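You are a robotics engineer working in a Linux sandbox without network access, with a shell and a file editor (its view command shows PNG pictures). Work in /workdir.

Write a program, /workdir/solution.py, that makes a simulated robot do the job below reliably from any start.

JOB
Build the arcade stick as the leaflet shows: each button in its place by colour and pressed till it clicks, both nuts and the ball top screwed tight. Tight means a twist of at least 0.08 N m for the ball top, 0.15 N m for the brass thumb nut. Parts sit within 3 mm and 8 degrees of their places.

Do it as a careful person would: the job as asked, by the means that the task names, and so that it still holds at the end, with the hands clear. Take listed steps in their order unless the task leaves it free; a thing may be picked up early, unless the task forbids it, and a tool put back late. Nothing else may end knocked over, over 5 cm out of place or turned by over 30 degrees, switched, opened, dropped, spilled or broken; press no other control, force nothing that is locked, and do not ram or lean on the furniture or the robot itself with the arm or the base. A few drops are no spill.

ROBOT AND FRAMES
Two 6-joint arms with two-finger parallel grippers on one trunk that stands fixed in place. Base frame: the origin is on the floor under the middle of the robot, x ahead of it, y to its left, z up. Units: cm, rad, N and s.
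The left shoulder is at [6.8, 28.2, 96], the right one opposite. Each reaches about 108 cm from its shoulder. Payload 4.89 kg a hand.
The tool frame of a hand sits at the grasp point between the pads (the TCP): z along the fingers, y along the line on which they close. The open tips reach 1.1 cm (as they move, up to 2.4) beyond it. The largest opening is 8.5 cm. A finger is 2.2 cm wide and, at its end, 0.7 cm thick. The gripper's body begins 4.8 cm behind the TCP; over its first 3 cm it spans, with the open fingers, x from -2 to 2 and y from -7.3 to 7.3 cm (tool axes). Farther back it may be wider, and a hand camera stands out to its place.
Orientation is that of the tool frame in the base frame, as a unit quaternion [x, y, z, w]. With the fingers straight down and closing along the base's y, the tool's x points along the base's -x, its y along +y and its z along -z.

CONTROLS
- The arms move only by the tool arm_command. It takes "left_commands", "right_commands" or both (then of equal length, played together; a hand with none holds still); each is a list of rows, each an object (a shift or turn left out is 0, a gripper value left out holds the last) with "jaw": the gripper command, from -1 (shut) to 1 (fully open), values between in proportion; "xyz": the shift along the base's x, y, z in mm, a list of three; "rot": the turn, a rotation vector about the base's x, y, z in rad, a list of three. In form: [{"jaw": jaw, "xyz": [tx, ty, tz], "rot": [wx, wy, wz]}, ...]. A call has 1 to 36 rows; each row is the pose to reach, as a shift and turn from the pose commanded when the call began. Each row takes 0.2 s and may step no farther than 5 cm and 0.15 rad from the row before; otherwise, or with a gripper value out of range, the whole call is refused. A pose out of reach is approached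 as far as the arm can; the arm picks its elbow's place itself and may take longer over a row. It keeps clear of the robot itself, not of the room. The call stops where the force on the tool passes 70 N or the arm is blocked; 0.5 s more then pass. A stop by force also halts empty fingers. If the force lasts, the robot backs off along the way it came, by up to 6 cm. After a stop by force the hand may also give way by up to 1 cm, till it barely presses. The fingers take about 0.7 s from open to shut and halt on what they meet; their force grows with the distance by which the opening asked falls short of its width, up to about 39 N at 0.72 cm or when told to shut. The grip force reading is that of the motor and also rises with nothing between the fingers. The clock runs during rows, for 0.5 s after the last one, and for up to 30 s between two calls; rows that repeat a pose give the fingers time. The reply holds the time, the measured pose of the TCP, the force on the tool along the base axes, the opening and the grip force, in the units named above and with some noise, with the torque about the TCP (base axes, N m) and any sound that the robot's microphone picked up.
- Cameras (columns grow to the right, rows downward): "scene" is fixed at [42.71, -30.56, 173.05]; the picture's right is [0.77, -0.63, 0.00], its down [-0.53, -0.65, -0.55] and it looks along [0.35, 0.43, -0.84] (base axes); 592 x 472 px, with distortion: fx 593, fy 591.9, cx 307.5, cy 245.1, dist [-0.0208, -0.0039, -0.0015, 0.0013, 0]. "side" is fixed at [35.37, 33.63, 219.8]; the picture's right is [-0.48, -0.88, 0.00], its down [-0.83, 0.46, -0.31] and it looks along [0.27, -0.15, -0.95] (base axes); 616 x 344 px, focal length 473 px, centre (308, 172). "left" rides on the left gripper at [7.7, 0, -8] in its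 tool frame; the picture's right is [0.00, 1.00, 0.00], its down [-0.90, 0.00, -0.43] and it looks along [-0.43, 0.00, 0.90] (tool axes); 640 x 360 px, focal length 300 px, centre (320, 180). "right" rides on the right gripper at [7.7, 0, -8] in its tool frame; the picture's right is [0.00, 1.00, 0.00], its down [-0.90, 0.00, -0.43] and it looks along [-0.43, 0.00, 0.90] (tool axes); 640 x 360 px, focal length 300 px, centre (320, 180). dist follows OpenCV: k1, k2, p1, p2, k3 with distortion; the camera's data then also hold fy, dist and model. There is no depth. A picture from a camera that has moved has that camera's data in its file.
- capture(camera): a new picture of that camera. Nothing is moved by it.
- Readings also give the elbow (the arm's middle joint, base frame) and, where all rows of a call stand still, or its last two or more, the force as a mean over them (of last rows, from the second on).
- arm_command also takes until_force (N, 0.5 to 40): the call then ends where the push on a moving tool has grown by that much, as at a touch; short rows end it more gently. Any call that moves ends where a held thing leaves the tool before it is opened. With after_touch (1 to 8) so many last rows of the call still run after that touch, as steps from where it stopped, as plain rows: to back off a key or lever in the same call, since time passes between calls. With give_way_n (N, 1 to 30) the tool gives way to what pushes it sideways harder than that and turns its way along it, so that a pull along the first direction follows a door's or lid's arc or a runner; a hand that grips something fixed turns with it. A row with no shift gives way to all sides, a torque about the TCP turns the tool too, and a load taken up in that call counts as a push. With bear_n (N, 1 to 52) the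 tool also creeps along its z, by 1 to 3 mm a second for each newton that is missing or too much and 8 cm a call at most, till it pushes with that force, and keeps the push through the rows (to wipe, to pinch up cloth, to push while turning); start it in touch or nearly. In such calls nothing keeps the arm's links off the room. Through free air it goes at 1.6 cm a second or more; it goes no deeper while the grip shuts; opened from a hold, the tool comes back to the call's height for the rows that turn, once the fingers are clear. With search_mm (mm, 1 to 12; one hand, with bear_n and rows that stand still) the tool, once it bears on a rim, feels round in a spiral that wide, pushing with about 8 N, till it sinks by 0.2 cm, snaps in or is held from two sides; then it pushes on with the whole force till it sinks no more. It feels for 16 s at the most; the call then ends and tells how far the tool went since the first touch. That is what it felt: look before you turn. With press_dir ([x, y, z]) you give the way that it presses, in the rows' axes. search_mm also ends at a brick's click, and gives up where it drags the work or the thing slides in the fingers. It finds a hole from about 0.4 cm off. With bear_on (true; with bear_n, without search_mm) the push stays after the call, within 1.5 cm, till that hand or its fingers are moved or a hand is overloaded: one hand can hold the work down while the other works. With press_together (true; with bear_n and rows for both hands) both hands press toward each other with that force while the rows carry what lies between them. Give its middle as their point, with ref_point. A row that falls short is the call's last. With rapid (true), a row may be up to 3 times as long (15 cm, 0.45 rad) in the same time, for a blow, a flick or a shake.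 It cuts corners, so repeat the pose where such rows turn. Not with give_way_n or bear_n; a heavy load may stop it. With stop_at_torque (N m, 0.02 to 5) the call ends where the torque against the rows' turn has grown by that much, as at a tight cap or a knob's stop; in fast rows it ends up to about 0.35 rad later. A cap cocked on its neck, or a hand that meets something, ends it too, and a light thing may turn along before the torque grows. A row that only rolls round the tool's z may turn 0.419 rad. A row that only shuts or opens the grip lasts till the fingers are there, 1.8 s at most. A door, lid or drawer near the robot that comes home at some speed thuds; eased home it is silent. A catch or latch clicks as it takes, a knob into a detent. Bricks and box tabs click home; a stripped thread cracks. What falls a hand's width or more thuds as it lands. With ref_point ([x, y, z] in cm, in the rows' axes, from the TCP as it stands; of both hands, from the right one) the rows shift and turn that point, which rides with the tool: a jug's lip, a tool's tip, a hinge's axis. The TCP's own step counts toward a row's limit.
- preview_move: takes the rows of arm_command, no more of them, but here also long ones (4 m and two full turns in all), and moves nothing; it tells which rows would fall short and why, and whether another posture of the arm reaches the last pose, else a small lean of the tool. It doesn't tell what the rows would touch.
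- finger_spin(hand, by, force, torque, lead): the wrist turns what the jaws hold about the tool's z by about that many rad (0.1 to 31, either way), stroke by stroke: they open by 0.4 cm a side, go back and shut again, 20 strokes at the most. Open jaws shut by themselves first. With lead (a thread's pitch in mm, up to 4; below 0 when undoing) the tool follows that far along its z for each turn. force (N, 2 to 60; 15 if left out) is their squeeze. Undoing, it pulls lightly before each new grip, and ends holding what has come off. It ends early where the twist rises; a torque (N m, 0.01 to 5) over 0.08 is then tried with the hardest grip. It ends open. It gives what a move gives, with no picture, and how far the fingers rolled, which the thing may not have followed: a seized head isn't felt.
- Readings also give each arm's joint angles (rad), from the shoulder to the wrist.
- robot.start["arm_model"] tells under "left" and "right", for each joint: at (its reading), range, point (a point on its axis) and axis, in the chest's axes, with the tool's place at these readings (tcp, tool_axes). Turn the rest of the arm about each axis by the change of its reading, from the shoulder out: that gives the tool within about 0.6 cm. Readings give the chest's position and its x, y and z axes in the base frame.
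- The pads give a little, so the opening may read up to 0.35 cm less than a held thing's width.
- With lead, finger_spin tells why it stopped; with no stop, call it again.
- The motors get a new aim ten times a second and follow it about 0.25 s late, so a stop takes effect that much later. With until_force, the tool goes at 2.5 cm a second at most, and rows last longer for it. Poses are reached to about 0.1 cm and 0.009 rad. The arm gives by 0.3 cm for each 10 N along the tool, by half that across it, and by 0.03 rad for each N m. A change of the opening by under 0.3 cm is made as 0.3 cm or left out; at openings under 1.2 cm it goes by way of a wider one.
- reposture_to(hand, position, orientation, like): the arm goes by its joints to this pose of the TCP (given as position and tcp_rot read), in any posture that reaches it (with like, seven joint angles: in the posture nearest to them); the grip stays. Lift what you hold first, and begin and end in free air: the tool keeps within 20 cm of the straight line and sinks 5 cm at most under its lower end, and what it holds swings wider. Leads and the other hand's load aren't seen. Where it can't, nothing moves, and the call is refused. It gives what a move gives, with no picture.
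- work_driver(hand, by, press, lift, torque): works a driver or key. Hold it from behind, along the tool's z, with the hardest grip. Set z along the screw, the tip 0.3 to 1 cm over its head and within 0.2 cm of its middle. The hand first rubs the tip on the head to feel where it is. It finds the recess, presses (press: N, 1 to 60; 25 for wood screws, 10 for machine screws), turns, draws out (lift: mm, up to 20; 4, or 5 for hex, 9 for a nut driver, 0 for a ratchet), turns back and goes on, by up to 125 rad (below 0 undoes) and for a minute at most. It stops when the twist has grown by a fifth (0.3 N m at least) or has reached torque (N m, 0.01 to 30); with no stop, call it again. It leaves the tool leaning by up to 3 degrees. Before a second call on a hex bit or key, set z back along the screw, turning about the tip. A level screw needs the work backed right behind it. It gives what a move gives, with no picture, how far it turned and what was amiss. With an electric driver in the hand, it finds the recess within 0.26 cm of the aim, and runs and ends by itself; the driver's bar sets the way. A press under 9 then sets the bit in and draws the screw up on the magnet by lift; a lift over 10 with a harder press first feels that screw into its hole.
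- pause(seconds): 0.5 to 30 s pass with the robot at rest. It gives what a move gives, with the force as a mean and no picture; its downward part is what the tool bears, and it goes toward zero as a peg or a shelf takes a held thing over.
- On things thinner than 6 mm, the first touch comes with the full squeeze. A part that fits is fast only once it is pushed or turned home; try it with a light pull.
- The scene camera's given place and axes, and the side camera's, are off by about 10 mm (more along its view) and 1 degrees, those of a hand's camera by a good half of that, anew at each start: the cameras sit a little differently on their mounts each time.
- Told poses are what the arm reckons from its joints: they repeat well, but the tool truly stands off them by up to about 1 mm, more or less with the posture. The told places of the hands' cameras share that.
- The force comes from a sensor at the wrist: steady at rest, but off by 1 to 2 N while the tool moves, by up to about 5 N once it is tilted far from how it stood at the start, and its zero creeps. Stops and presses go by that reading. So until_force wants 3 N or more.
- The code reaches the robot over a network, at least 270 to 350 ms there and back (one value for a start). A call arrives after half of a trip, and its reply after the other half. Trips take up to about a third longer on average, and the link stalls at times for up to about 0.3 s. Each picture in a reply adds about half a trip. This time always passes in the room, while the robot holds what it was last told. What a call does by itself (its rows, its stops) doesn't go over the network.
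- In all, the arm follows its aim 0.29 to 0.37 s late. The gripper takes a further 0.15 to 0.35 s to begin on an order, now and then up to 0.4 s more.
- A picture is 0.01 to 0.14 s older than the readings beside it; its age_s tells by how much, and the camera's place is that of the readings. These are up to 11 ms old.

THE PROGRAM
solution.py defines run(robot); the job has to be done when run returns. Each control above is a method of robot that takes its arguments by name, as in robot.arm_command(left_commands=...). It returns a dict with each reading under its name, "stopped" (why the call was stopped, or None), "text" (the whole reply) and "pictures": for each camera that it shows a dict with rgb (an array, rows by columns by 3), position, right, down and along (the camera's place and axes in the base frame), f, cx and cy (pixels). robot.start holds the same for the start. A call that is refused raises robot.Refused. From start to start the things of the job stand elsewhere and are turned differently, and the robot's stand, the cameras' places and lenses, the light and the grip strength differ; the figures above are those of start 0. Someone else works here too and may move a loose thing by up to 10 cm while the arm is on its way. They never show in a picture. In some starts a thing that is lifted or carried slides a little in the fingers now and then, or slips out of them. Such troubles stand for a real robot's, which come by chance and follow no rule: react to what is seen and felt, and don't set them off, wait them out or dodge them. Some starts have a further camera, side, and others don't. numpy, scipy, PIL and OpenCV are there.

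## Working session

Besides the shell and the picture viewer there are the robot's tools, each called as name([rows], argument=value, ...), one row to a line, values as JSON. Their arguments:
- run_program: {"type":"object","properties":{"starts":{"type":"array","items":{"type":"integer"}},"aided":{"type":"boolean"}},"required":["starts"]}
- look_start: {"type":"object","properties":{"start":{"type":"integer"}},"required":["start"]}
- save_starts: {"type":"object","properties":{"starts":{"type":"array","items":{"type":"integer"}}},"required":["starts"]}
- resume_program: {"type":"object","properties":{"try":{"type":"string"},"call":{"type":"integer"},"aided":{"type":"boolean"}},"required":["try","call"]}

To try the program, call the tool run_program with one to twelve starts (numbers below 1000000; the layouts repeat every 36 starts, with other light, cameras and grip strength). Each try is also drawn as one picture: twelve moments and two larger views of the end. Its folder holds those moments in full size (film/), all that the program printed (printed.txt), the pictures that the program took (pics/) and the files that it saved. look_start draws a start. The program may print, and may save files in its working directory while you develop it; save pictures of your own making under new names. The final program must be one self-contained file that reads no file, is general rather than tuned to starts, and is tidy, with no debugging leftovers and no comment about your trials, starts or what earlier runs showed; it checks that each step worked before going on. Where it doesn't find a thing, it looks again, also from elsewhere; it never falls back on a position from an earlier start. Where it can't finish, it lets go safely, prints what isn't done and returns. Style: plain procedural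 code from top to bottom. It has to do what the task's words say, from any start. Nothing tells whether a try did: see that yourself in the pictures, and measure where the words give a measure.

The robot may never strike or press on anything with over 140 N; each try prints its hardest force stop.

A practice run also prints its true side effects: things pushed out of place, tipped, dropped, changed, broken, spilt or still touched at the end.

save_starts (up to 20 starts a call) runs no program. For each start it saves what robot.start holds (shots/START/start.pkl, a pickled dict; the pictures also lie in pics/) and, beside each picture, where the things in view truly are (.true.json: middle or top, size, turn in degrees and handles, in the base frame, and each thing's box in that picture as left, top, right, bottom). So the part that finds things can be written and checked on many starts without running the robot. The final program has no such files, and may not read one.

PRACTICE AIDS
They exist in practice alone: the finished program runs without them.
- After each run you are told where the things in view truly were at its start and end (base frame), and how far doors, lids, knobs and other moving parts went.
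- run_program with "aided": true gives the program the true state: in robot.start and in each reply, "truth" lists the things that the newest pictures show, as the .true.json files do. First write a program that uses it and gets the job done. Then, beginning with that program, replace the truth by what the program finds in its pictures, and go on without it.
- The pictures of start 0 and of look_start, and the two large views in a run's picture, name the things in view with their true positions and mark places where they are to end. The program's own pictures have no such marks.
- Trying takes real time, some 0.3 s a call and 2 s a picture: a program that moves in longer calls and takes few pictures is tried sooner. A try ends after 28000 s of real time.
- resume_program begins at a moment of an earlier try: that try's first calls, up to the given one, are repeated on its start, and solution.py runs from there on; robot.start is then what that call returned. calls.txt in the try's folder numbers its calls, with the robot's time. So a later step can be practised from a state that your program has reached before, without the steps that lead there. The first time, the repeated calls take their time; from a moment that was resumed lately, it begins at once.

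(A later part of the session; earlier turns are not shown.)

```bash
cd /workdir && cat src/g_job.py
```

```text
# ---------------------------------------------------------------- taking and setting parts

# Heights of a part's origin over the case (lever, panel) or the panel: where it first meets its place,
# how far the hand takes it, and where it ends.
SEATS = {'lever': (-0.1, -1.27, -1.27), 'panel': (1.8, 0.4, 0.4), 'nut': (2.1, 1.58, 1.1), 'button': (1.5, 0.8, -0.7),
         'small button': (1.5, 0.8, -0.7), 'sleeve': (5.75, 0.8, 0.5), 'washer': (3.75, 0.7, 0.1), 'ball': (5.41, 5.1, 4.6)}
ON_SHAFT = ('sleeve', 'washer', 'ball')
THREADS = {'nut': (0.08, 0.2), 'ball': (0.1, 0.12)}      # pitch in cm, and the twist at which to stop


def lower(hand, p, step, force=5.0):
    """Goes down to p, or till it touches; gives how much higher than p the hand has stopped."""
    move(hand, p, step=step, until_force=force)
    check_hold(hand)
    return pose(hand)[0][2] - p[2]


def in_world(hand):
    p, R = pose(hand)
    return dict(HELD[hand], p=p + R @ HELD[hand]['p'], R=R @ HELD[hand]['R'])


def grip(plan):
    """Grips the planned part, after a last look from above it; gives how far to lift it to be clear."""
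    hand, part, p, R = plan['hand'], plan['part'], plan['pick_p'], plan['pick_R']
    kind, width = part['kind'], plan['width']
    above = max(3.0, part['p'][2] + reach_along(part, UP) + 1.2 - pad_corners(p, R, width)[:, 2].min())
    log('take', hand, kind, 'lean', plan['lean'], 'cost', plan['cost'], 'roll', np.degrees(roll_of(hand, p, R)))  #D
    travel(hand, p + above * (UP if kind in ROUND else -R[:, 2]), R, plan['opening'])
    view = look(hand)
    others = [thing for thing in large_things() if thing is not part]
    seen = fit(part, [view], [0.2, 0.2, 0.05, 1e-4, 1e-4, 0.02], (7, 5, 3, 2), others)
    log('  hover', seen['p'] - part['p'], seen['support'], 'colour' in part and colour_match(seen, [view]))  #D
    if seen['support'] < 0.2 or level_distance(seen['p'], part['p']) > 0.35:
        raise Setback(f'the {kind} is not where it was')
    p = p + seen['p'] - part['p']
    if lower(hand, p, 0.4) > 0.25:
        raise Setback(f'the fingers met something beside the {kind}')
    set_jaw(hand, 0)
    log('  width', opening_of(hand), 'landing', pose(hand)[0] - p)  #D
    if not -0.4 < opening_of(hand) - width < 0.25:
        raise Setback(f'the {kind} is not between the pads')
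    p, R = pose(hand)
    HELD[hand] = dict(part, p=(seen['p'] - p) @ R, R=R.T @ seen['R'], width=width, opening=plan['opening'])
    HELD[hand]['p'][1] = (part['p'] - plan['point']) @ R[:, 1]
    STATE['taken from'] = p, R
    drop_spots(lambda spot: spot is part)
    if kind == 'panel':
        WORLD.setdefault('stand', dict(part, kind='stand'))
    WORLD.pop(kind, None)
    return above


def take(plan):
    rise(plan['hand'], grip(plan))


def measure_held(hand, view):
    """Renews where the held part sits between the pads, as it may have slid."""
    p, R = view['tool_p'], view['tool_R']
    close = dict(view, at=(view['at'] - p) @ R, axes=R.T @ view['axes'], tool_p=np.zeros(3), tool_R=np.eye(3))
    held = HELD[hand]
    seen = fit(held, [close], [0.1, 0.03, 0.1, 0.01, 0.04, 0.01])
    downward = [-UP @ tool * [1, 0, 1] for tool in (R, STATE['taken from'][1])]
    guesses = [dict(held, p=held['p'] + way * far) for way in downward for far in np.arange(0.25, 1.8, 0.15)]
    slid = best_fit(guesses, [close], [0.07, 0.03, 0.07, 0.02, 0.12, 0.02])
    for s in seen, slid:  #D
        if s is seen or slid['support'] > seen['support'] + 0.05: log('  in hand' if s is seen else '  SLID?', s['p'] - held['p'], np.degrees(Rotation.from_matrix(s['R'] @ held['R'].T).as_rotvec()), s['support'])  #D
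    if slid['support'] > seen['support'] + 0.12:
        seen = slid
    moved = np.linalg.norm(seen['p'] - held['p']) > 0.17 or angle_between(seen['R'], held['R']) > 0.05
    if seen['support'] > 0.35 and (moved or held['kind'] == 'panel'):
        log('  ADOPTED')  #D
        HELD[hand] = seen


def let_go(hand):
    """Opens the fingers a little and draws them up past what they held."""
    set_jaw(hand, HELD.pop(hand)['opening'] if hand in HELD else opening_of(hand) + 0.9)
    rise(hand, 3.5)


def place_of(kind, place, height):
    """The point at that height over a part's place. The studs belong to the case, the shaft to the lever unit."""
    if kind in ('lever', 'panel'):
        return to_world(WORLD['case'], [*place, height])
    point = WORLD['lever']['p'] if kind in ON_SHAFT else to_world(WORLD['case' if kind == 'nut' else 'panel'], [*place, 0])
    return np.r_[point[:2], WORLD['panel']['p'][2] + height]


def insert(plan, place):
    """Carries the held part over its place on the base, and lowers it there as far as the hand is to take it."""
    hand = plan['hand']
    kind = HELD[hand]['kind']
    meets, taken_to, _ = SEATS[kind]
    base = WORLD['panel' if kind in ROUND else 'case']
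    R = plan['set_R']
    over = (4.5 if kind == 'panel' else meets) + 1.8
    for attempt in range(3):
        travel(hand, place_of(kind, place, over) - R @ HELD[hand]['p'], R)
        view = look(hand)
        measure_held(hand, view)
        if kind != 'panel':
            others = [thing for thing in ASSEMBLY if thing is not base] + [in_world(hand)]
            seen = fit(base, [view], [0.2, 0.2, 0.001, 1e-4, 1e-4, 0.01], (5, 3, 2, 2), others)
            log('  base', seen['p'] - base['p'], yaw_of(seen) - yaw_of(base), seen['support'])  #D
            if seen['support'] < 0.4:
                raise Setback(f"the {base['kind']} is not where it was")
            follow(base, seen)
        lies = R @ HELD[hand]['R']
        if kind in ROUND:
            R = swing(lies[:, 2], UP) @ R
        else:
            quarter = np.round(bearing((base['R'].T @ lies)[:, 0]) / (np.pi / 2)) * np.pi / 2
            R = base['R'] @ spin(quarter) @ HELD[hand]['R'].T
        p = place_of(kind, place, taken_to) - R @ HELD[hand]['p']
        move(hand, p + (meets - taken_to + 0.5) * UP, R, step=0.8)
        log('  aim miss', pose(hand)[0] - AIM[hand][0], np.degrees(Rotation.from_matrix(pose(hand)[1] @ R.T).as_rotvec()))  #D
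        allowed = 0.45 * (meets - taken_to)
        short = lower(hand, p - 0.1 * UP, 0.1 if meets - taken_to < 2 else 0.2, 4.0) - 0.1
        log('  short', short, pose(hand)[0] - p)  #D
        if short > allowed and 'button' in kind:
            short = lower(hand, p - 0.1 * UP, 0.1, 10.0) - 0.1
            log('  firmer', short)  #D
        if short > allowed:
            command(hand, [AIM[hand]] * 3, bear_n=8, search_mm=4, press_dir=[0, 0, -1])
            check_hold(hand)
            strayed = pose(hand)[0] - p
            short = strayed[2]
            log('  searched', short, strayed)  #D
            if kind == 'ball' and np.linalg.norm(strayed[:2]) > 0.2:
                move(hand, p + short * UP + 0.15 * unit(strayed * [1, 1, 0]))
        if short < allowed:
            return
        rise(hand, 2.0)
    raise Setback(f'the {kind} did not go into its place')


def free_places(near, next_hand):
    """Clear places on the mat that suit the next hand, the best first."""
    grid = level_grid(WORLD['mat']['p'], 24, 48, 1.0).reshape(-1, 3)
    grid = grid[on_mat(grid, 10 if near['kind'] == 'ball' else 3.5) & (ground(grid) < MAT + 0.1)]
    room = np.min([gap(thing, grid + rise * UP) for thing in obstacles() if thing is not near for rise in (0.9, 2.4)], axis=0)
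    room -= 4.0 * (near['kind'] == 'lever')
    merit = (np.minimum(room, 6.5) - 0.03 * level_distance(grid, near['p']) - 0.4 * np.maximum(distance_out(next_hand, grid) - 83, 0)
             - 0.4 * np.maximum(distance_out(nearer_hand(near['p']), grid) - 83, 0) - 20 * (room < 3))
    places = []
    for _ in range(3):
        places.append(grid[merit.argmax()])
        merit[level_distance(grid, places[-1]) < 5] = -100
    return places


def nest():
    """Where the ball top's middle is when it rests between four mounted buttons."""
    return to_world(WORLD['panel'], [*np.mean(UPPER_ROW[1:3] + LOWER_ROW[1:3], axis=0), 1.8])


def plan_rearranging(part, next_hand):
    """Stands the part up, or tips it over if it is upside down; failing that, brings it where that can be done."""
    slope = tilt(part)
    places = free_places(part, next_hand)
    rests = lambda R: [place + reach_along(dict(part, R=R), -UP) * UP for place in places]
    ways = []
    if slope < 105:
        ways.append((usual_grip(part), 0.0, rests(np.eye(3)), 0))
    if part['kind'] == 'ball':
        turns = {max(slope - 92, 0), max(slope - 102, 0), max(slope - 125, 0)}
        turns |= {0} if level_distance(part['p'], nest()) > 1 else set()
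        ways += [(level_grips(part)[0], np.radians(by), [nest()], 3) for by in sorted(turns, reverse=True)]
    elif part['kind'] == 'lever':
        ways.append((usual_grip(part), np.pi / 2, rests(turn([0, np.pi / 2, 0])), 5))
    else:
        if slope >= 105:
            ways.append((usual_grip(part), np.radians(slope - 84), rests(turn([0, np.radians(slope - 84), 0])), 0))
        ways += [(hold, 0.0, rests(part['R']), 5) for hold in level_grips(part)]
    plans = []
    for hold, goal_tilt, goals, penalty in ways:
        if min((plan['cost'] for plan in plans), default=NEVER) > penalty + 5 * np.radians(slope - 96):
            for goal in goals:
                for hand in (hand for hand in SIDE if MOUNT[hand].any()):
                    plan = plan_move(hand, part, hold, goal, goal_tilt)
                    plans.append(dict(plan, cost=plan['cost'] + penalty + (hand != nearer_hand(part['p']))))
    return cheapest(plans)


def rearrange(part, next_hand):
    """Sets a part that lies badly, or too far off, on a clear place and more nearly upright."""
    kind = part['kind']
    plan = plan_rearranging(part, next_hand)
    if plan['cost'] >= NEVER:
        part['turn'] = -1
        drop_spots(lambda spot: spot['kind'] == 'spot' and spot['score'] < 0.5)
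        raise Setback(f'the {kind} can not be reached')
    hand, R, goal = plan['hand'], plan['set_R'], plan['goal']
    log('rearrange', kind, round(tilt(part)), goal)  #D
    take(plan)
    travel(hand, plan['set_p'] + 3 * UP, R)
    measure_held(hand, look(hand))
    p = goal - R @ HELD[hand]['p']
    move(hand, p + 0.9 * UP)
    short = lower(hand, p - 0.1 * UP, 0.1, 3.5)
    log('  set down', short - 0.1)  #D
    if short > 0.75:
        SPOTS.append(make('spot', goal, colour=None, score=1.0))
        raise Setback('the place was not clear')
    placed = in_world(hand)
    let_go(hand)
    if kind == 'lever':
        WORLD[kind] = placed
    else:
        SPOTS.append(dict(placed, turn=1))


def plan_mounting(part, goal):
    """The left hand mounts the part, unless the right one can do so much more easily."""
    options = dict(sweep=3 * (part['kind'] in THREADS), past=['lever'] * (part['kind'] in ON_SHAFT))
    plan = plan_move('left', part, usual_grip(part), goal, **options)
    return plan if plan['cost'] < 3.5 else cheapest([plan, plan_move('right', part, usual_grip(part), goal, **options)])


def fetch(colour, kind, place):
    """Brings a part of that colour and kind upright into the hand that is to mount it; gives the plan."""
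    goal = place_of(kind, place, SEATS[kind][2 if kind in THREADS else 1])
    for moves in range(7):
        part = locate(colour, kind)
        plan = plan_mounting(part, goal) if tilt(part) < 7 else dict(cost=NEVER)
        if plan['cost'] < (NEVER if moves else 6):
            take(plan)
            return plan
        rearrange(part, min(SIDE, key=lambda hand: distance_out(hand, goal) - 3 * SIDE[hand]))
    raise Setback(f'the {colour} {kind} could not be stood upright')


def screw(plan):
    """Turns the held part clockwise about the upright through it, stroke by stroke, till it is tight."""
    hand = plan['hand']
    part = in_world(hand)
    kind = HELD.pop(hand)['kind']
    pitch, twist = THREADS[kind]
    p0, R0 = pose(hand)
    blocked = plan['spin_costs'] > plan['spin_costs'][0] + 2.5
    ahead, back = (np.clip(np.argmax(np.r_[side[1:], True]), 3, 6) for side in (blocked, np.roll(blocked[::-1], 1)))
    first, last = ahead * SPINS[1], -back * SPINS[1]
    log('  screw', ahead, back)  #D

    def arc(start, end, turned, feed, step):
        angles = np.linspace(start, end, int(abs(end - start) / step) + 2)[1:]
        return [(part['p'] + spin(a) @ (p0 - part['p']) - (0.05 + pitch * (turned + feed * (start - a)) / (2 * np.pi)) * UP,
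                 spin(a) @ R0) for a in angles]

    def regrip(start, turned):
        back = arc(start, first, turned, 0, 0.33)
        command(hand, [AIM[hand]] + back + back[-1:] * 3, {0: plan['opening'], len(back) + 3: 0.0}, rapid=True)
        if not -0.4 < opening_of(hand) - plan['width'] < 0.25:
            raise Setback(f'the {kind} is no longer between the pads')

    angle = turned = 0.0
    while turned < 55:
        free = command(hand, arc(angle, last, turned, 1, 0.14), stop_at_torque=twist)
        middle = (angle + last) / 2
        reached = middle + wrap(bearing((pose(hand)[1] @ R0.T)[:, 0]) - middle)
        turned += angle - reached
        log('  stroke', round(turned, 2), free, STATE['reply'][hand + '_ft_force'], STATE['reply'][hand + '_ft_torque'], opening_of(hand), (pose(hand)[0] - p0)[2])  #D
        regrip(reached, turned)
        angle = first
        if free:
            continue

        # A stop is only a hint: the twist itself is raised in small steps and read at rest.
        at_rest = STATE['reply'][hand + '_ft_torque'][2]
        for _ in range(10):
            command(hand, arc(angle, angle - 0.035, turned, 0, 0.1))
            angle -= 0.035
            log('  twist', round(first - angle, 3), STATE['reply'][hand + '_ft_torque'][2], at_rest)  #D
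            if STATE['reply'][hand + '_ft_torque'][2] - at_rest > twist:
                return turned
    raise Setback(f'the {kind} does not get tight')


def press(hand, part, R):
    """Presses the button home with the shut finger tips; tells whether it clicked."""
    lowest = np.array([-1.1 * np.sign(R[2, 0]) * (abs(R[2, 0]) > 0.03), 0, tip_reach(0)])
    p = part['p'] + 1.55 * UP - R @ lowest
    travel(hand, p + 3.0 * UP, R, 0.0)
    short = lower(hand, p - 0.2 * UP, 0.3)
    clicked = 'snap' in STATE['reply']['text']
    for force in (25, 38, 52):
        if clicked:
            break
        command(hand, [AIM[hand]] * 6, bear_n=force, press_dir=[0, 0, -1])
        clicked = 'snap' in STATE['reply']['text']
        log('  press', force, 'touch', short - 0.2, pose(hand)[0] - p, clicked)  #D
        if pose(hand)[0][2] < p[2] - 0.55:
            break
    rise(hand, 4.0)
    return clicked


def seen_at(kind, colour, place):
    """The part as pictures show it at, or a little over, its place; None if it isn't there."""
    point = place_of(kind, place, SEATS[kind][2])
    views = views_of(nearer_hand(point), point, 2, 19.0, 0.6)
    guesses = [make(kind, point + over * UP, colour=colour) for over in (0.0, 0.4)]
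    seen = best_fit(guesses, views, [0.15, 0.15, 0.2, 1e-4, 1e-4, 1e-4], others=ASSEMBLY)
    share = colour_match(dict(standing_out(seen), colour='dark' if kind in ('sleeve', 'washer') else colour), views, 0.0)
    log('  seen', seen['p'] - point, seen['support'], share)  #D
    if share < 0.55 or level_distance(seen['p'], point) > 0.45:
        return None
    if kind == 'sleeve':
        WORLD['lever']['p'] = WORLD['lever']['p'] + [0.5, 0.5, 0] * (seen['p'] - point)
    return seen


# ---------------------------------------------------------------- the steps of the leaflet

def plan_large(thing, goal):
    """The lever unit fits any of four ways round. The panel fits one way, and is held through two of its holes."""
    yaw, hold = bearing(WORLD['case']['R'][:, 0]), usual_grip(thing)
    if thing['kind'] == 'lever':
        return plan_move('left', thing, hold, goal, 0.0, yaw + hold['spins'])
    plans = []
    for off_middle, web in enumerate(np.mean([UPPER_ROW, LOWER_ROW], axis=0)[:3]):
        for depth in (2.0, 1.0):
            for way in (0, np.pi):
                hold.update(point=to_world(thing, [*web, -0.2]), depth=depth, spins=[way])
                plan = plan_move('left', thing, hold, goal, 0.0, [yaw + way], past=['lever'])
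                plans.append(dict(plan, cost=plan['cost'] + 2 * off_middle + 3 * (2 - depth)))
    return cheapest(plans)


def mount_large(kind, place):
    """Sets the lever unit into its socket, or the panel onto the studs."""
    for _ in range(4):
        thing, case = examine(kind), examine('case')
        plan = plan_large(thing, place_of(kind, place, SEATS[kind][1]))
        if plan['cost'] < NEVER:
            break
        if kind == 'lever':
            rearrange(thing, 'left')
    else:
        raise Setback(f'the {kind} can not be reached')
    take(plan)
    insert(plan, place)
    WORLD[kind] = placed = in_world('left')
    placed['R'] = spin(bearing(placed['R'][:, 0]))
    let_go('left')
    views = views_of('left', placed['p'], 2, 23.0)
    placed.update(fit(placed, views, [0.3, 0.3, 0.3, 1e-4, 1e-4, 0.03], others=ASSEMBLY))
    follow(case, fit(case, views, [0.3, 0.3, 0.01, 1e-4, 1e-4, 0.02], others=[placed]) if kind == 'lever' else case)
    miss = placed['p'] - place_of(kind, place, SEATS[kind][2])
    log('placed', kind, miss, yaw_of(placed) - yaw_of(case), placed['support'])  #D
    if placed['support'] < 0.4 or abs(miss[2]) > 0.25 or np.linalg.norm(miss) > (0.3 if kind == 'lever' else 1.0):
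        raise Setback(f'the {kind} does not sit in its place')
    if kind == 'panel' and np.linalg.norm(miss[:2]) > 0.12:
        follow(case, dict(case, p=case['p'] + miss * [1, 1, 0], R=placed['R']))
    ASSEMBLY.append(placed)


def mount_small(colour, kind, place, attempt):
    """Fetches a small part and sets it, then screws it tight or presses it home if it is of such a kind."""
    seat = lambda: make(kind, place_of(kind, place, SEATS[kind][2]), colour=colour)
    there = attempt and examine('panel') and seen_at(kind, colour, place)
    if there:
        drop_spots(lambda spot: level_distance(spot['p'], there['p']) < 2)
        plan = plan_mounting(there, there['p'])
        if plan['cost'] >= NEVER:
            raise Setback(f'the {kind} can not be reached')
        if kind in THREADS:
            grip(dict(plan, pick_p=plan['set_p'], pick_R=plan['set_R']))
    else:
        plan = fetch(colour, kind, place)
        insert(plan, place)
    hand = plan['hand']
    if kind in THREADS:
        screw(plan)
    if kind in THREADS or not there:
        let_go(hand)
    if 'button' not in kind or not press(hand, seat(), plan['set_R']):
        seen = seen_at(kind, colour, place)
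        if seen is None or abs(seen['p'][2] - seat()['p'][2]) > 0.25:
            raise Setback(f'the {kind} is not seen down in its place')
    ASSEMBLY.append(seat())


def look_again(attempt):
    calibrate('right')
    search_bench()


def recover():
    """Frees the working hand after a setback; what it still holds goes back where it was taken."""
    hand = STATE['working']
    if hand is None:
        return
    AIM[hand] = pose(hand)
    if hand not in HELD:
        let_go(hand)
        return
    p, R = STATE['taken from']
    if opening_of(hand) > 0.45 * HELD[hand]['width']:
        rise(hand, 2.0)
        travel(hand, p + 3 * UP, R)
        lower(hand, p, 0.2)
        part = in_world(hand)
        let_go(hand)
    else:
        # It has fallen out a little way back from where the hand came to a stop.
        part, source = in_world(hand), p + R @ HELD.pop(hand)['p']
        back = (source - part['p']) * [1, 1, 0]
        part['p'] = np.r_[(part['p'] + unit(back) * min(np.linalg.norm(back), 4.0))[:2], source[2]]
        rise(hand, 3.0)
    if part['kind'] in ROUND:
        SPOTS.append(make('spot', np.r_[part['p'][:2], ground(part['p']) + 1.5], colour=part['colour'], score=1.0))
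    else:
        WORLD[part['kind']] = part


def steps():
    listed = [('finding the case, the panel and the lever unit', map_bench),
              ('the lever unit', lambda attempt: mount_large('lever', SHAFT)),
              ('the panel', lambda attempt: mount_large('panel', (0.0, 0.0))),
              ('finding the small parts', look_again)]
    small = ([('yellow', 'nut', place) for place in STUDS] + [('white', 'small button', place) for place in SMALL_HOLES]
             + [(colour, 'button', place) for colour, place in zip(('teal', 'orange', 'yellow', 'purple'), UPPER_ROW)]
             + [(colour, 'button', place) for colour, place in zip(('purple', 'yellow', 'teal', 'orange'), LOWER_ROW)]
             + [('black', 'sleeve', SHAFT), ('grey', 'washer', SHAFT), ('red', 'ball', SHAFT)])
    return listed + [(f'the {colour} {kind} at {place}', lambda attempt, job=(colour, kind, place): mount_small(*job, attempt))
                     for colour, kind, place in small]


def run(robot):
    STATE.update(robot=robot, reply=robot.start, working='right')
    AIM.update({hand: pose(hand) for hand in SIDE})
    waiting = steps()
    failures = 0
    waiting = begin_debug(robot, waiting)  #D
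    while waiting and failures < 5:
        name, step = waiting[0]
        mark_step(name, len(waiting), failures)  #D
        try:
            step(failures)
            waiting, failures = waiting[1:], 0
        except Exception as trouble:
            log(not isinstance(trouble, Setback) and __import__('traceback').format_exc())  #D
            print(f'Trouble with {name}: {trouble}.')
            log('TROUBLE', trouble)  #D
            failures += 1
            try:
                recover()
            except (Setback, robot.Refused) as trouble:
                print(f'While letting go: {trouble}.')
    park(STATE['working'])
    print('Not done: ' + '; '.join(name for name, _ in waiting) if waiting else 'The arcade stick is built.')
```

```bash
cd /workdir && cat src/f_find.py src/e_move.py
```

```text
# ---------------------------------------------------------------- looking over the bench

LEVEL = [1.0, 1.0, 0.001, 1e-4, 1e-4, 0.1]               # the freedom of a thing that stands level at a known height
YAW_RANGE = {'panel': 360, 'case': 180, 'strip': 180, 'lever': 90}       # degrees till an outline looks the same again
PLAIN = ('white', 'black', 'grey')                       # colours that shadows and print have too


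def overview(shift):
    """Pictures of the whole bench, from well above it."""
    views = []
    for hand, x, y, quarters in (('right', 77, -14, -1), ('right', 58, -22, 0), ('right', 77, -36, 1), ('left', 56, 12, 0),
                                 ('left', 76, 8, -1), ('left', 78, 32, -1), ('left', 72, 58, -1), ('left', 56, 42, 0)):
        travel(hand, np.array([x, y, 108.0]) + shift, spin(quarters * np.pi / 2) @ DOWN, 0.0)
        views.append(look(hand))
    return views


def largest_patch(mask, gaps):
    mask = cv2.morphologyEx(mask.astype(np.uint8), cv2.MORPH_OPEN, np.ones((3, 3)))
    count, labels = cv2.connectedComponents(cv2.dilate(mask, np.ones((gaps, gaps))))
    sizes = np.bincount(labels[mask > 0], minlength=count)
    return (labels == sizes.argmax()) & (mask > 0)


def find_mat(views):
    grid = level_grid(np.array([78, 12, MAT]), 40, 70, 0.4)
    points = grid[largest_patch(mosaic(views, 'mat', grid)[0] > 0.5, 5)]
    if len(points) < 3000:
        raise Setback('the mat was not seen')
    middle, size, angle = cv2.minAreaRect(points[:, :2].astype(np.float32))
    WORLD['mat'] = dict(p=np.r_[middle, MAT], R=spin(np.radians(angle)), half=np.array(size) / 2 + 0.2)
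    log('mat', middle, size, angle)  #D


def find_leaflet(views):
    """The leaflet leans back from the near edge of the wide white patch behind the work."""
    WORLD.pop('leaflet', None)
    grid = level_grid(np.array([WORLD['panel']['p'][0] + 24, 12, TABLE + 0.5]), 12, 60, 0.5)
    white = largest_patch(mosaic(views, 'white', grid)[0] > 0.4, 7)
    wide = np.flatnonzero(white.sum(1) > 40)
    if len(wide) > 4:
        points = grid[wide[0]:][:7][white[wide[0]:][:7]]
        low, high = points.min(0), points.max(0)
        board = dict(solid=[box(0, 6, -1, high[1] - low[1] + 1, -2, 32)], size=60.0)
        WORLD['leaflet'] = dict(kind='leaflet', shape=board, p=low - 0.5, R=turn([0, 0.42, 0]))
        log('leaflet', low, high)  #D


def find_large(kind, views, centre, half_x, half_y, yaws=None, allowed=None):
    """The best supported of the likely places for a large thing that stands level at the centre's height."""
    if yaws is None:
        yaws = np.radians(np.arange(0, YAW_RANGE[kind], 3))
    guesses = scan(kind, views, centre, half_x, half_y, yaws, 0.35, 8 if kind == 'strip' else 4, allowed)
    if kind == 'case' and np.ptp(yaws) > 2:
        guesses += [dict(guess, R=guess['R'] @ spin(np.pi)) for guess in guesses]
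    others = [thing for thing in large_things() if thing['kind'] in ('case', 'panel') and thing['kind'] != kind]
    best = best_fit(guesses, views, LEVEL, others=others + mounted_parts())
    log('large', kind, (best['p'], yaw_of(best)), best['support'])  #D
    return best


def unrest(thing, others):
    """How far a large thing floats over, or cuts into, the bench and the other things."""
    points = to_world(thing, thing['shape']['edges'][:, :3])
    gaps = [points[:, 2].min() - np.where(on_mat(thing['p']), MAT, TABLE)] + [gap(other, points).min() for other in others]
    gaps += [gap(thing, to_world(other, other['shape']['edges'][:, :3])).min() for other in others if 'edges' in other['shape']]
    return max(-min(gaps) - 0.3, 0.25 * (min(gaps) - (0.3 if thing['kind'] == 'lever' else 2.5)), 0)


def newly_covered():
    """Takes the first pictures of the bench again; gives the place where something has appeared since."""
    grid = level_grid(WORLD['mat']['p'] + 3.5 * UP, 26, 54, 0.4)
    total, cover = np.zeros(grid.shape[:2]), np.full(grid.shape[:2], 0.5)
    for old in STATE['first views']:
        travel('left', old['tool_p'], old['tool_R'], 0.0)
        new = look('left')
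        before, after = (tone(sample(cv2.blur(view['light'], (5, 5)), project(view, grid))) for view in (old, new))
        pixels = project(new, grid)
        seen = sample(unblocked(new), pixels) > 0.99
        change = np.linalg.norm(after - before - np.median((after - before)[seen], axis=0), axis=2)
        total += seen * ramp(change, 0.08, 0.25) * (1 - sample(tints(new)['mat'], pixels))
        cover += seen
    score = cv2.GaussianBlur(total / cover * on_mat(grid, -6), (0, 0), 4)
    log('newly covered', grid[np.unravel_index(score.argmax(), score.shape)], score.max())  #D
    return grid[np.unravel_index(score.argmax(), score.shape)]


def find_tumbled(kind, views, centre, attitudes, others):
    """The large thing within a few centimetres of the centre, lying about as one of the attitudes has it."""
    fits = []
    for _ in range(2):
        places = np.vstack([level_grid(centre + height * UP, 3.5, 3.5, 0.25).reshape(-1, 3) for height in np.arange(-4.8, 4.9, 0.3)])
        guesses = [make(kind, centre, R) for R in attitudes]
        for guess in guesses:
            guess['p'], guess['merit'] = best_place(guess, views, places)
        for guess in sorted(guesses, key=lambda guess: 0.1 * unrest(guess, others) - guess['merit'])[:12]:
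            found = fit(guess, views, [1, 1, 1, 0.2, 0.2, 0.2], (9, 6, 4, 4, 3, 3, 2, 2, 2), others)
            fits.append(dict(found, support=found['support'] - unrest(found, others)))
        best = max(fits, key=lambda found: found['support'])
        log('tumbled', kind, best['p'], tilt(best), best['support'], unrest(best, others))  #D
        if best['support'] > 0.6:
            break
        centre = best['p']
    return best


def find_fallen(kind, centre, others):
    """The lever unit or the panel, at whatever height and slope it has come to rest."""
    if kind == 'lever':
        centre = newly_covered()
        centre[2] = ground(centre + level_grid(0 * UP, 1.5, 1.5, 1.5)).mean() + 3.0
        views = views_of('left', centre, 3, 24.0, 0.4)
        attitudes = [swing(UP, axis) @ spin(yaw) for axis in cones([(0, 1), (20, 6), (40, 10), (60, 12)]) for yaw in SPINS[:6]]
        attitudes += [spin(yaw) @ turn([0, slope, 0]) for yaw in SPINS for slope in np.radians([75, 90, 105])]
        return find_tumbled(kind, views, centre, attitudes, others)
    views = views_of('left', centre, 3, 30.0)
    level = max((scan(kind, views, np.r_[centre[:2], height], 20, 20, np.radians(np.arange(0, 360, 5)), 0.4)[0]
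                 for height in MAT + np.arange(0.5, 11, 1.2)), key=lambda guess: guess['score'])
    attitudes = [swing(UP, axis) @ level['R'] for axis in cones([(0, 1), (7, 6), (14, 10), (21, 12)])]
    return find_tumbled(kind, views, level['p'], attitudes, others)


def calibrate(hand):
    """Finds how the hand's camera sits on its mount, with the panel's outline and holes as the target."""
    panel = WORLD['panel']
    mounted = any(thing is panel for thing in ASSEMBLY)
    views = views_of(hand, panel['p'], 3, 23.0)
    for end in (-7.0, 7.0):
        views += views_of(hand, to_world(panel, [end, 0, 0]), 1, 19.0)
    MOUNT[hand][:] = 0
    others = [WORLD['lever']] if mounted else []
    matches = []
    yaws = bearing(panel['R'][:, 0]) + np.radians(np.arange(-6, 7, 1.5))
    for view in views:
        guesses = [scan('panel', [view], panel['p'] + height * UP, 4.5, 4.5, yaws)[0] for height in np.arange(-2.1, 2.2, 0.7)]
        seen = best_fit(guesses, [view], [1, 1, 1, 0.03, 0.03, 0.05], others=others)
        if seen['support'] > 0.5:
            matches.append(find_edges(seen, view, 2, others))
    if len(matches) < 3:
        raise Setback('the panel was not seen from close by')
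    spread = [0.03, 0.03, 0.02, 1e-4, 1e-4, 0.005] if mounted else [3, 3, 1, 1e-4, 1e-4, 0.1]
    found = dict(panel)
    for tolerance in (30, 8, 2):
        solve(found, panel, matches, spread, tolerance, 3, True)
    found = fit(found, views, spread, (3, 2, 1.5), others, True)
    log('mount', hand, MOUNT[hand] * [1, 1, 1, 57.3, 57.3, 57.3], found['p'], yaw_of(found), found['support'], len(matches))  #D
    if found['support'] < 0.7:
        MOUNT[hand][:] = 0
        raise Setback('the pictures of the panel did not agree')
    if not mounted:
        WORLD['panel'] = found


def map_bench(attempt):
    """Finds the large things and calibrates the left camera."""
    WORLD.clear()
    views = overview(np.array([3.0, -4.0, 0.0]) * (attempt % 3))
    left = STATE['first views'] = [view for view in views if view['hand'] == 'left']
    middle = np.array([76.0, 20.0, MAT])
    WORLD['panel'] = scan('panel', left, middle + 2.6 * UP, 28, 50, np.radians(np.arange(0, 360, 4)), 0.4)[0]
    find_leaflet(left)
    calibrate('left')
    find_leaflet(left)
    find_mat(views)
    WORLD['case'] = find_large('case', left, middle + 5.2 * UP, 28, 50)

    def apart(grid):
        taken = within(WORLD['case'], grid, 15.5, 10.5) | within(WORLD['panel'], grid, 15.5, 10.5)
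        return on_mat(grid, -3) & ~taken & (mosaic(left, 'mat', grid)[0] < 0.4)

    WORLD['lever'] = find_large('lever', left, middle + 3.2 * UP, 34, 56, allowed=apart)
    strip = WORLD['strip'] = find_large('strip', left, middle + UP, 34, 50, allowed=lambda grid: apart(grid) & on_mat(grid, 1))
    for kind in ('case', 'lever', 'strip'):
        if WORLD[kind]['support'] < 0.4:
            raise Setback(f'the {kind} was not seen')
    if strip['R'][1, 0] > 0:
        strip['R'] = strip['R'] @ spin(np.pi)
    ASSEMBLY[:] = [WORLD['case']]
    list_spots(views)


def level_distance(a, b):
    return np.linalg.norm((a - b)[..., :2], axis=-1)


def loose_spots(views, colour, centre, half_x, half_y):
    """The coloured patches that aren't part of a large or mounted thing."""
    spots = []
    for spot in blobs(views, colour, centre, half_x, half_y):
        if any(level_distance(spot['p'], part['p']) < 2.0 for part in mounted_parts()):
            continue
        if 'leaflet' in WORLD and gap(WORLD['leaflet'], spot['p']) < 1.0:
            continue
        if any(within(WORLD[kind], spot['p'], *half) for kind, half in (('panel', (14, 9)), ('lever', (4, 4))) if kind in WORLD):
            spot['score'] *= 0.25 if colour in PLAIN else 0.6
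        if colour in PLAIN and not on_mat(spot['p'], -2):
            spot['score'] *= 0.35
        if spot['score'] > (0.12 if colour in PLAIN else 0.2):
            spots.append(spot)
    return spots


def list_spots(views):
    SPOTS[:] = [spot for colour in KINDS for spot in loose_spots(views, colour, WORLD['mat']['p'], 30, 56)[:6]]
    for colour in KINDS:  #D
        log('spots', colour, [(*s['p'][:2].round(1), round(float(s['score']), 2)) for s in SPOTS if s['colour'] == colour])  #D


def search_bench():
    """Looks the bench over anew; after the first time also behind the case and from other directions."""
    attempt = STATE['searches'] = STATE.get('searches', -1) + 1
    views = overview(np.array([3.0, -4.0, 0.0]) * (attempt % 3))
    find_mat(views)
    if attempt:
        for offset in ((12, 30), (12, 8), (12, -8), (-12, 0), (12, -30)):
            point = (WORLD['case']['p'] + [*offset, 0]) * [1, 1, 0] + (MAT + 1) * UP
            views += views_of(nearer_hand(point), point, 1 + (attempt > 2), 27.0)
    list_spots(views)


def drop_spots(unwanted):
    SPOTS[:] = [spot for spot in SPOTS if not unwanted(spot)]


def inspect(spot, rejected):
    """Looks at the spot from close by and renews what is known around it; gives the part that is there, or None."""
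    views = views_of(nearer_hand(spot['p']), spot['p'], 3 if spot['colour'] == 'red' else 2)
    drop_spots(lambda old: level_distance(old['p'], spot['p']) < 6)
    here = []
    for colour in KINDS:
        for new in loose_spots(views, colour, spot['p'], 13, 13)[:4]:
            if any(old['colour'] == colour and level_distance(old['p'], new['p']) < 2.3 for old in SPOTS + rejected):
                continue
            if level_distance(new['p'], spot['p']) < 6:
                new = dict(identify(new, views), score=new['score'])
                if new['merit'] > 0.65:
                    here.append(new)
            elif new['score'] > 0.25:
                SPOTS.append(new)
    for part in sorted(here, key=lambda part: -part['merit']):
        if part['kind'] == spot['kind'] == 'ball' and tilt(part) < 1 and within(WORLD['panel'], part['p'], 14, 9):
            part['R'] = spot['R']
        if all(level_distance(part['p'], other['p']) > 1.3 for other in SPOTS):
            SPOTS.append(part)
    same = [part for part in SPOTS if part['colour'] == spot['colour'] and part['kind'] != 'spot'
            and level_distance(part['p'], spot['p']) < 6]
    return min(same, key=lambda part: level_distance(part['p'], spot['p']), default=None)


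def locate(colour, kind):
    """A loose part of that colour and kind, freshly measured."""
    for demand in (0.85, 0.65):
        rejected = []
        while len(rejected) < 5:
            spots = [spot for spot in SPOTS if spot['colour'] == colour and spot['kind'] in ('spot', kind)]
            if not spots:
                break
            spot = max(spots, key=lambda spot: spot['score'] + (spot['kind'] == kind) + spot.get('turn', 0))
            part = inspect(spot, rejected)
            log('inspected', colour, spot['p'], part and (part['kind'], part['p'], round(tilt(part)), part['merit'], hover(part)))  #D
            if part and part['kind'] == kind and part['merit'] > demand:
                return part
            if part and part['kind'] == kind:
                drop_spots(lambda old: old is part)
            rejected.append(dict(spot, colour=colour if part is None or part['kind'] == kind else None))
        if demand > 0.65:
            search_bench()
    raise Setback(f'no loose {colour} {kind} was found')


def follow(old, new):
    """Moves the whole assembly as one of its pieces is seen to have moved."""
    R, origin = new['R'] @ old['R'].T, old['p']
    for thing in ASSEMBLY:
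        thing['p'], thing['R'] = new['p'] + R @ (thing['p'] - origin), R @ thing['R']


def examine(kind):
    """Measures a large thing from close by; looks around for it, also from farther off, if it isn't where it was."""
    thing = WORLD[kind]
    mounted = any(piece is thing for piece in ASSEMBLY)
    others = [other for other in large_things() + mounted_parts() if other is not thing and other['kind'] != 'stand']
    further = 0.0
    for _ in range(4):
        views = views_of('left', thing['p'], 2 + (further > 0), (19.0 if kind == 'lever' else 25.0) + further)
        guesses = [thing] + [dict(thing, R=thing['R'] @ spin(np.pi))] * (kind == 'case' and len(ASSEMBLY) == 1)
        found = best_fit(guesses, views, [0.4, 0.4, 0.05, 1e-4, 1e-4, 0.03], spans=(7, 5, 4, 3, 2, 2), others=others)
        if found['support'] < 0.68:
            yaws = bearing(thing['R'][:, 0]) + np.radians(np.arange(-45, 46, 3))
            moved = find_large(kind, views, thing['p'], 13 + further, 13 + further, yaws if mounted else None)
            moved = fit(moved, views, [0.5, 0.5, 0.05, 1e-4, 1e-4, 0.05], (4, 3, 2, 2), others)
            found = moved if moved['support'] > found['support'] + 0.1 else found
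        rough = further > 0 or level_distance(found['p'], thing['p']) > 4
        if found['support'] < 0.68 and not mounted:
            fallen = find_fallen(kind, thing['p'], others)
            if fallen['support'] > found['support'] - unrest(found, others) - 0.05:
                found, rough = fallen, False
        log('examined', kind, found['p'], yaw_of(found), found['support'])  #D
        further += 8.0
        if found['support'] > 0.4:
            if mounted:
                follow(thing, found)
            thing.update(found)
            if not rough:
                return thing
            further = 0.0
    raise Setback(f'the {kind} was not seen')


# ---------------------------------------------------------------- moving the hands

STATE = {}                  # the robot, its last reply, and the hand that is at work
AIM = {}                    # the pose that each hand was last told
HELD = {}                   # what each hand holds, in its tool frame
PARKING = {'left': np.array([46.0, 54.0, 110.0]), 'right': np.array([44.0, -50.0, 110.0])}


class Setback(Exception):
    """Something didn't go as expected, so the step has to be begun again."""


def pose(hand):
    reply = STATE['reply']
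    return np.array(reply[hand + '_position'], float), Rotation.from_quat(reply[hand + '_tcp_rot']).as_matrix()


def opening_of(hand):
    return STATE['reply'][hand + '_gripper_width']


def angle_between(R0, R1):
    return Rotation.from_matrix(R1 @ R0.T).magnitude()


def command(hand, poses, openings=(), **options):
    """Sends the hand through the poses, with openings by row number; tells whether it got there without a stop."""
    for first in range(0, len(poses), 24):
        p0, R0 = AIM[hand]
        some = poses[first:first + 24]
        rows = [{'xyz': (10 * (p - p0)).tolist(), 'rot': Rotation.from_matrix(R @ R0.T).as_rotvec().tolist()} for p, R in some]
        for i, row in enumerate(rows, first):
            if i in openings:
                row['jaw'] = float(np.clip(openings[i] / 4.25 - 1, -1, 1))
        reply = STATE['reply'] = STATE['robot'].arm_command(**{hand + '_commands': rows}, **options)
        logcall(hand, some, openings, options)  #D
        p, R = pose(hand)
        fell_short = np.linalg.norm(p - some[-1][0]) > 1.0 or angle_between(R, some[-1][1]) > 0.08
        AIM[hand] = (p, R) if reply['stopped'] or fell_short or 'bear_n' in options else some[-1]
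        if reply['stopped'] or fell_short:
            return False
    return True


def line(start, end, step):
    (p0, R0), (p1, R1) = start, end
    twist = Rotation.from_matrix(R1 @ R0.T).as_rotvec()
    n = int(max(np.linalg.norm(p1 - p0) / step, np.linalg.norm(twist) / 0.13)) + 1
    return [(p0 + t * (p1 - p0), turn(t * twist) @ R0) for t in np.arange(1, n + 1) / n]


def move(hand, p, R=None, step=1.5, **options):
    return command(hand, line(AIM[hand], (p, AIM[hand][1] if R is None else R), step), **options)


def set_jaw(hand, opening):
    command(hand, [AIM[hand]], {0: opening})


def check_hold(hand):
    if hand in HELD and opening_of(hand) < 0.45 * HELD[hand]['width']:
        raise Setback(f"the {HELD[hand]['kind']} has left the hand")


def rise(hand, height):
    """Lifts the hand straight up, drawing it in where the arm is too short for that."""
    p, R = AIM[hand]
    move(hand, drawn_in(hand, p + height * UP, R[:, 2]))
    check_hold(hand)


def drawn_in(hand, p, z):
    for _ in range(4):
        too_far = np.maximum(stretch(hand, p, z) - FULL_STRETCH, 0)
        p = p - too_far[..., None] * unit((p - arm_base(hand)) * [1, 1, 0])
    return p


def route(hand, end, opening):
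    """Poses from where the hand is to the end: up, across as low as is safe, and down."""
    start = AIM[hand]
    rolls = roll_of(hand, *start), roll_of(hand, *end)
    n = int(max(np.linalg.norm(end[0] - start[0]) / 2.0, abs(rolls[1] - rolls[0]) / 0.1, angle_between(start[1], end[1]) / 0.1))
    t = np.linspace(0, 1, n + 2)
    z = unit(start[1][:, 2] + np.outer(t, end[1][:, 2] - start[1][:, 2]))
    probed = np.vstack([probes(opening), probes(opening_of(hand))])
    if hand in HELD:
        points = to_world(HELD[hand], HELD[hand]['shape']['edges'][::2, :3])
        probed = np.vstack([probed, np.c_[points, np.full(len(points), 0.1)]])
    things = obstacles()
    for height in min(start[0][2], end[0][2]) + np.arange(0, 24, 1.0):
        p = start[0] + np.outer(t, end[0] - start[0])
        p[:, 2] = np.maximum(p[:, 2], height)
        p = drawn_in(hand, p, z)
        R = rolled(hand, p, z, rolls[0] + t * (rolls[1] - rolls[0]))
        if clearances(hand, p, R, probed, things).min() > 1.0:
            break
    poses = []
    if np.linalg.norm(p[0] - start[0]) > 0.2:
        poses = line(start, (p[0], R[0]), 1.5) + [(p[0], R[0])]
    turning = np.linalg.norm(p[1] - p[0]) > 1.2 and angle_between(R[0], R[1]) < 0.06
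    for i in list(range(2, len(p) - 1, 2) if turning else range(1, len(p) - 1)) + [len(p) - 1]:
        poses += line(poses[-1] if poses else start, (p[i], R[i]), 4.5)
    if np.linalg.norm(p[-1] - end[0]) > 0.2:
        poses += [poses[-1]] + line(poses[-1], end, 1.5)
    return poses + [end]


def travel(hand, p, R, opening=None):
    """Takes the hand through free air to the pose, after the other hand has made way."""
    if STATE['working'] not in (hand, None):
        park(STATE['working'])
    STATE['working'] = hand
    end = drawn_in(hand, p, R[:, 2]), R
    if opening is None:
        arrived = command(hand, route(hand, end, opening_of(hand)))
    else:
        arrived = command(hand, route(hand, end, opening), {0: opening})
    check_hold(hand)
    if not arrived:
        raise Setback('the hand was stopped on its way')
    p, R = pose(hand)
    if np.linalg.norm(p - end[0]) > 0.12 or angle_between(R, end[1]) > 0.012:
        AIM[hand] = p, R


def park(hand):
    STATE['working'] = None
    travel(hand, PARKING[hand], DOWN)
    STATE['working'] = None


def look(hand):
    picture = STATE['robot'].capture(camera=hand)['pictures'][hand]
    logpic(hand, picture)  #D
    return develop(picture, hand, *pose(hand), opening_of(hand))


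def views_of(hand, point, count=2, distance=21.0, slant=0.0):
    """Pictures of the point from well-spread directions, by preference at that slant from the vertical."""
    p, R, to_eye, cost = viewpoints(hand, point, distance, slant)
    views = []
    for _ in range(count):
        i = (cost + 0.15 * np.abs(roll_of(hand, p, R) - roll_of(hand, *AIM[hand]))).argmin()
        if cost[i] >= NEVER:
            raise Setback('there is no good place to look from')
        travel(hand, p[i], R[i], 8.5)
        views.append(look(hand))
        cost = cost + 4 * ramp(np.degrees(np.arccos(np.clip(to_eye @ to_eye[i], -1, 1))), 42, 10)
    return views
```

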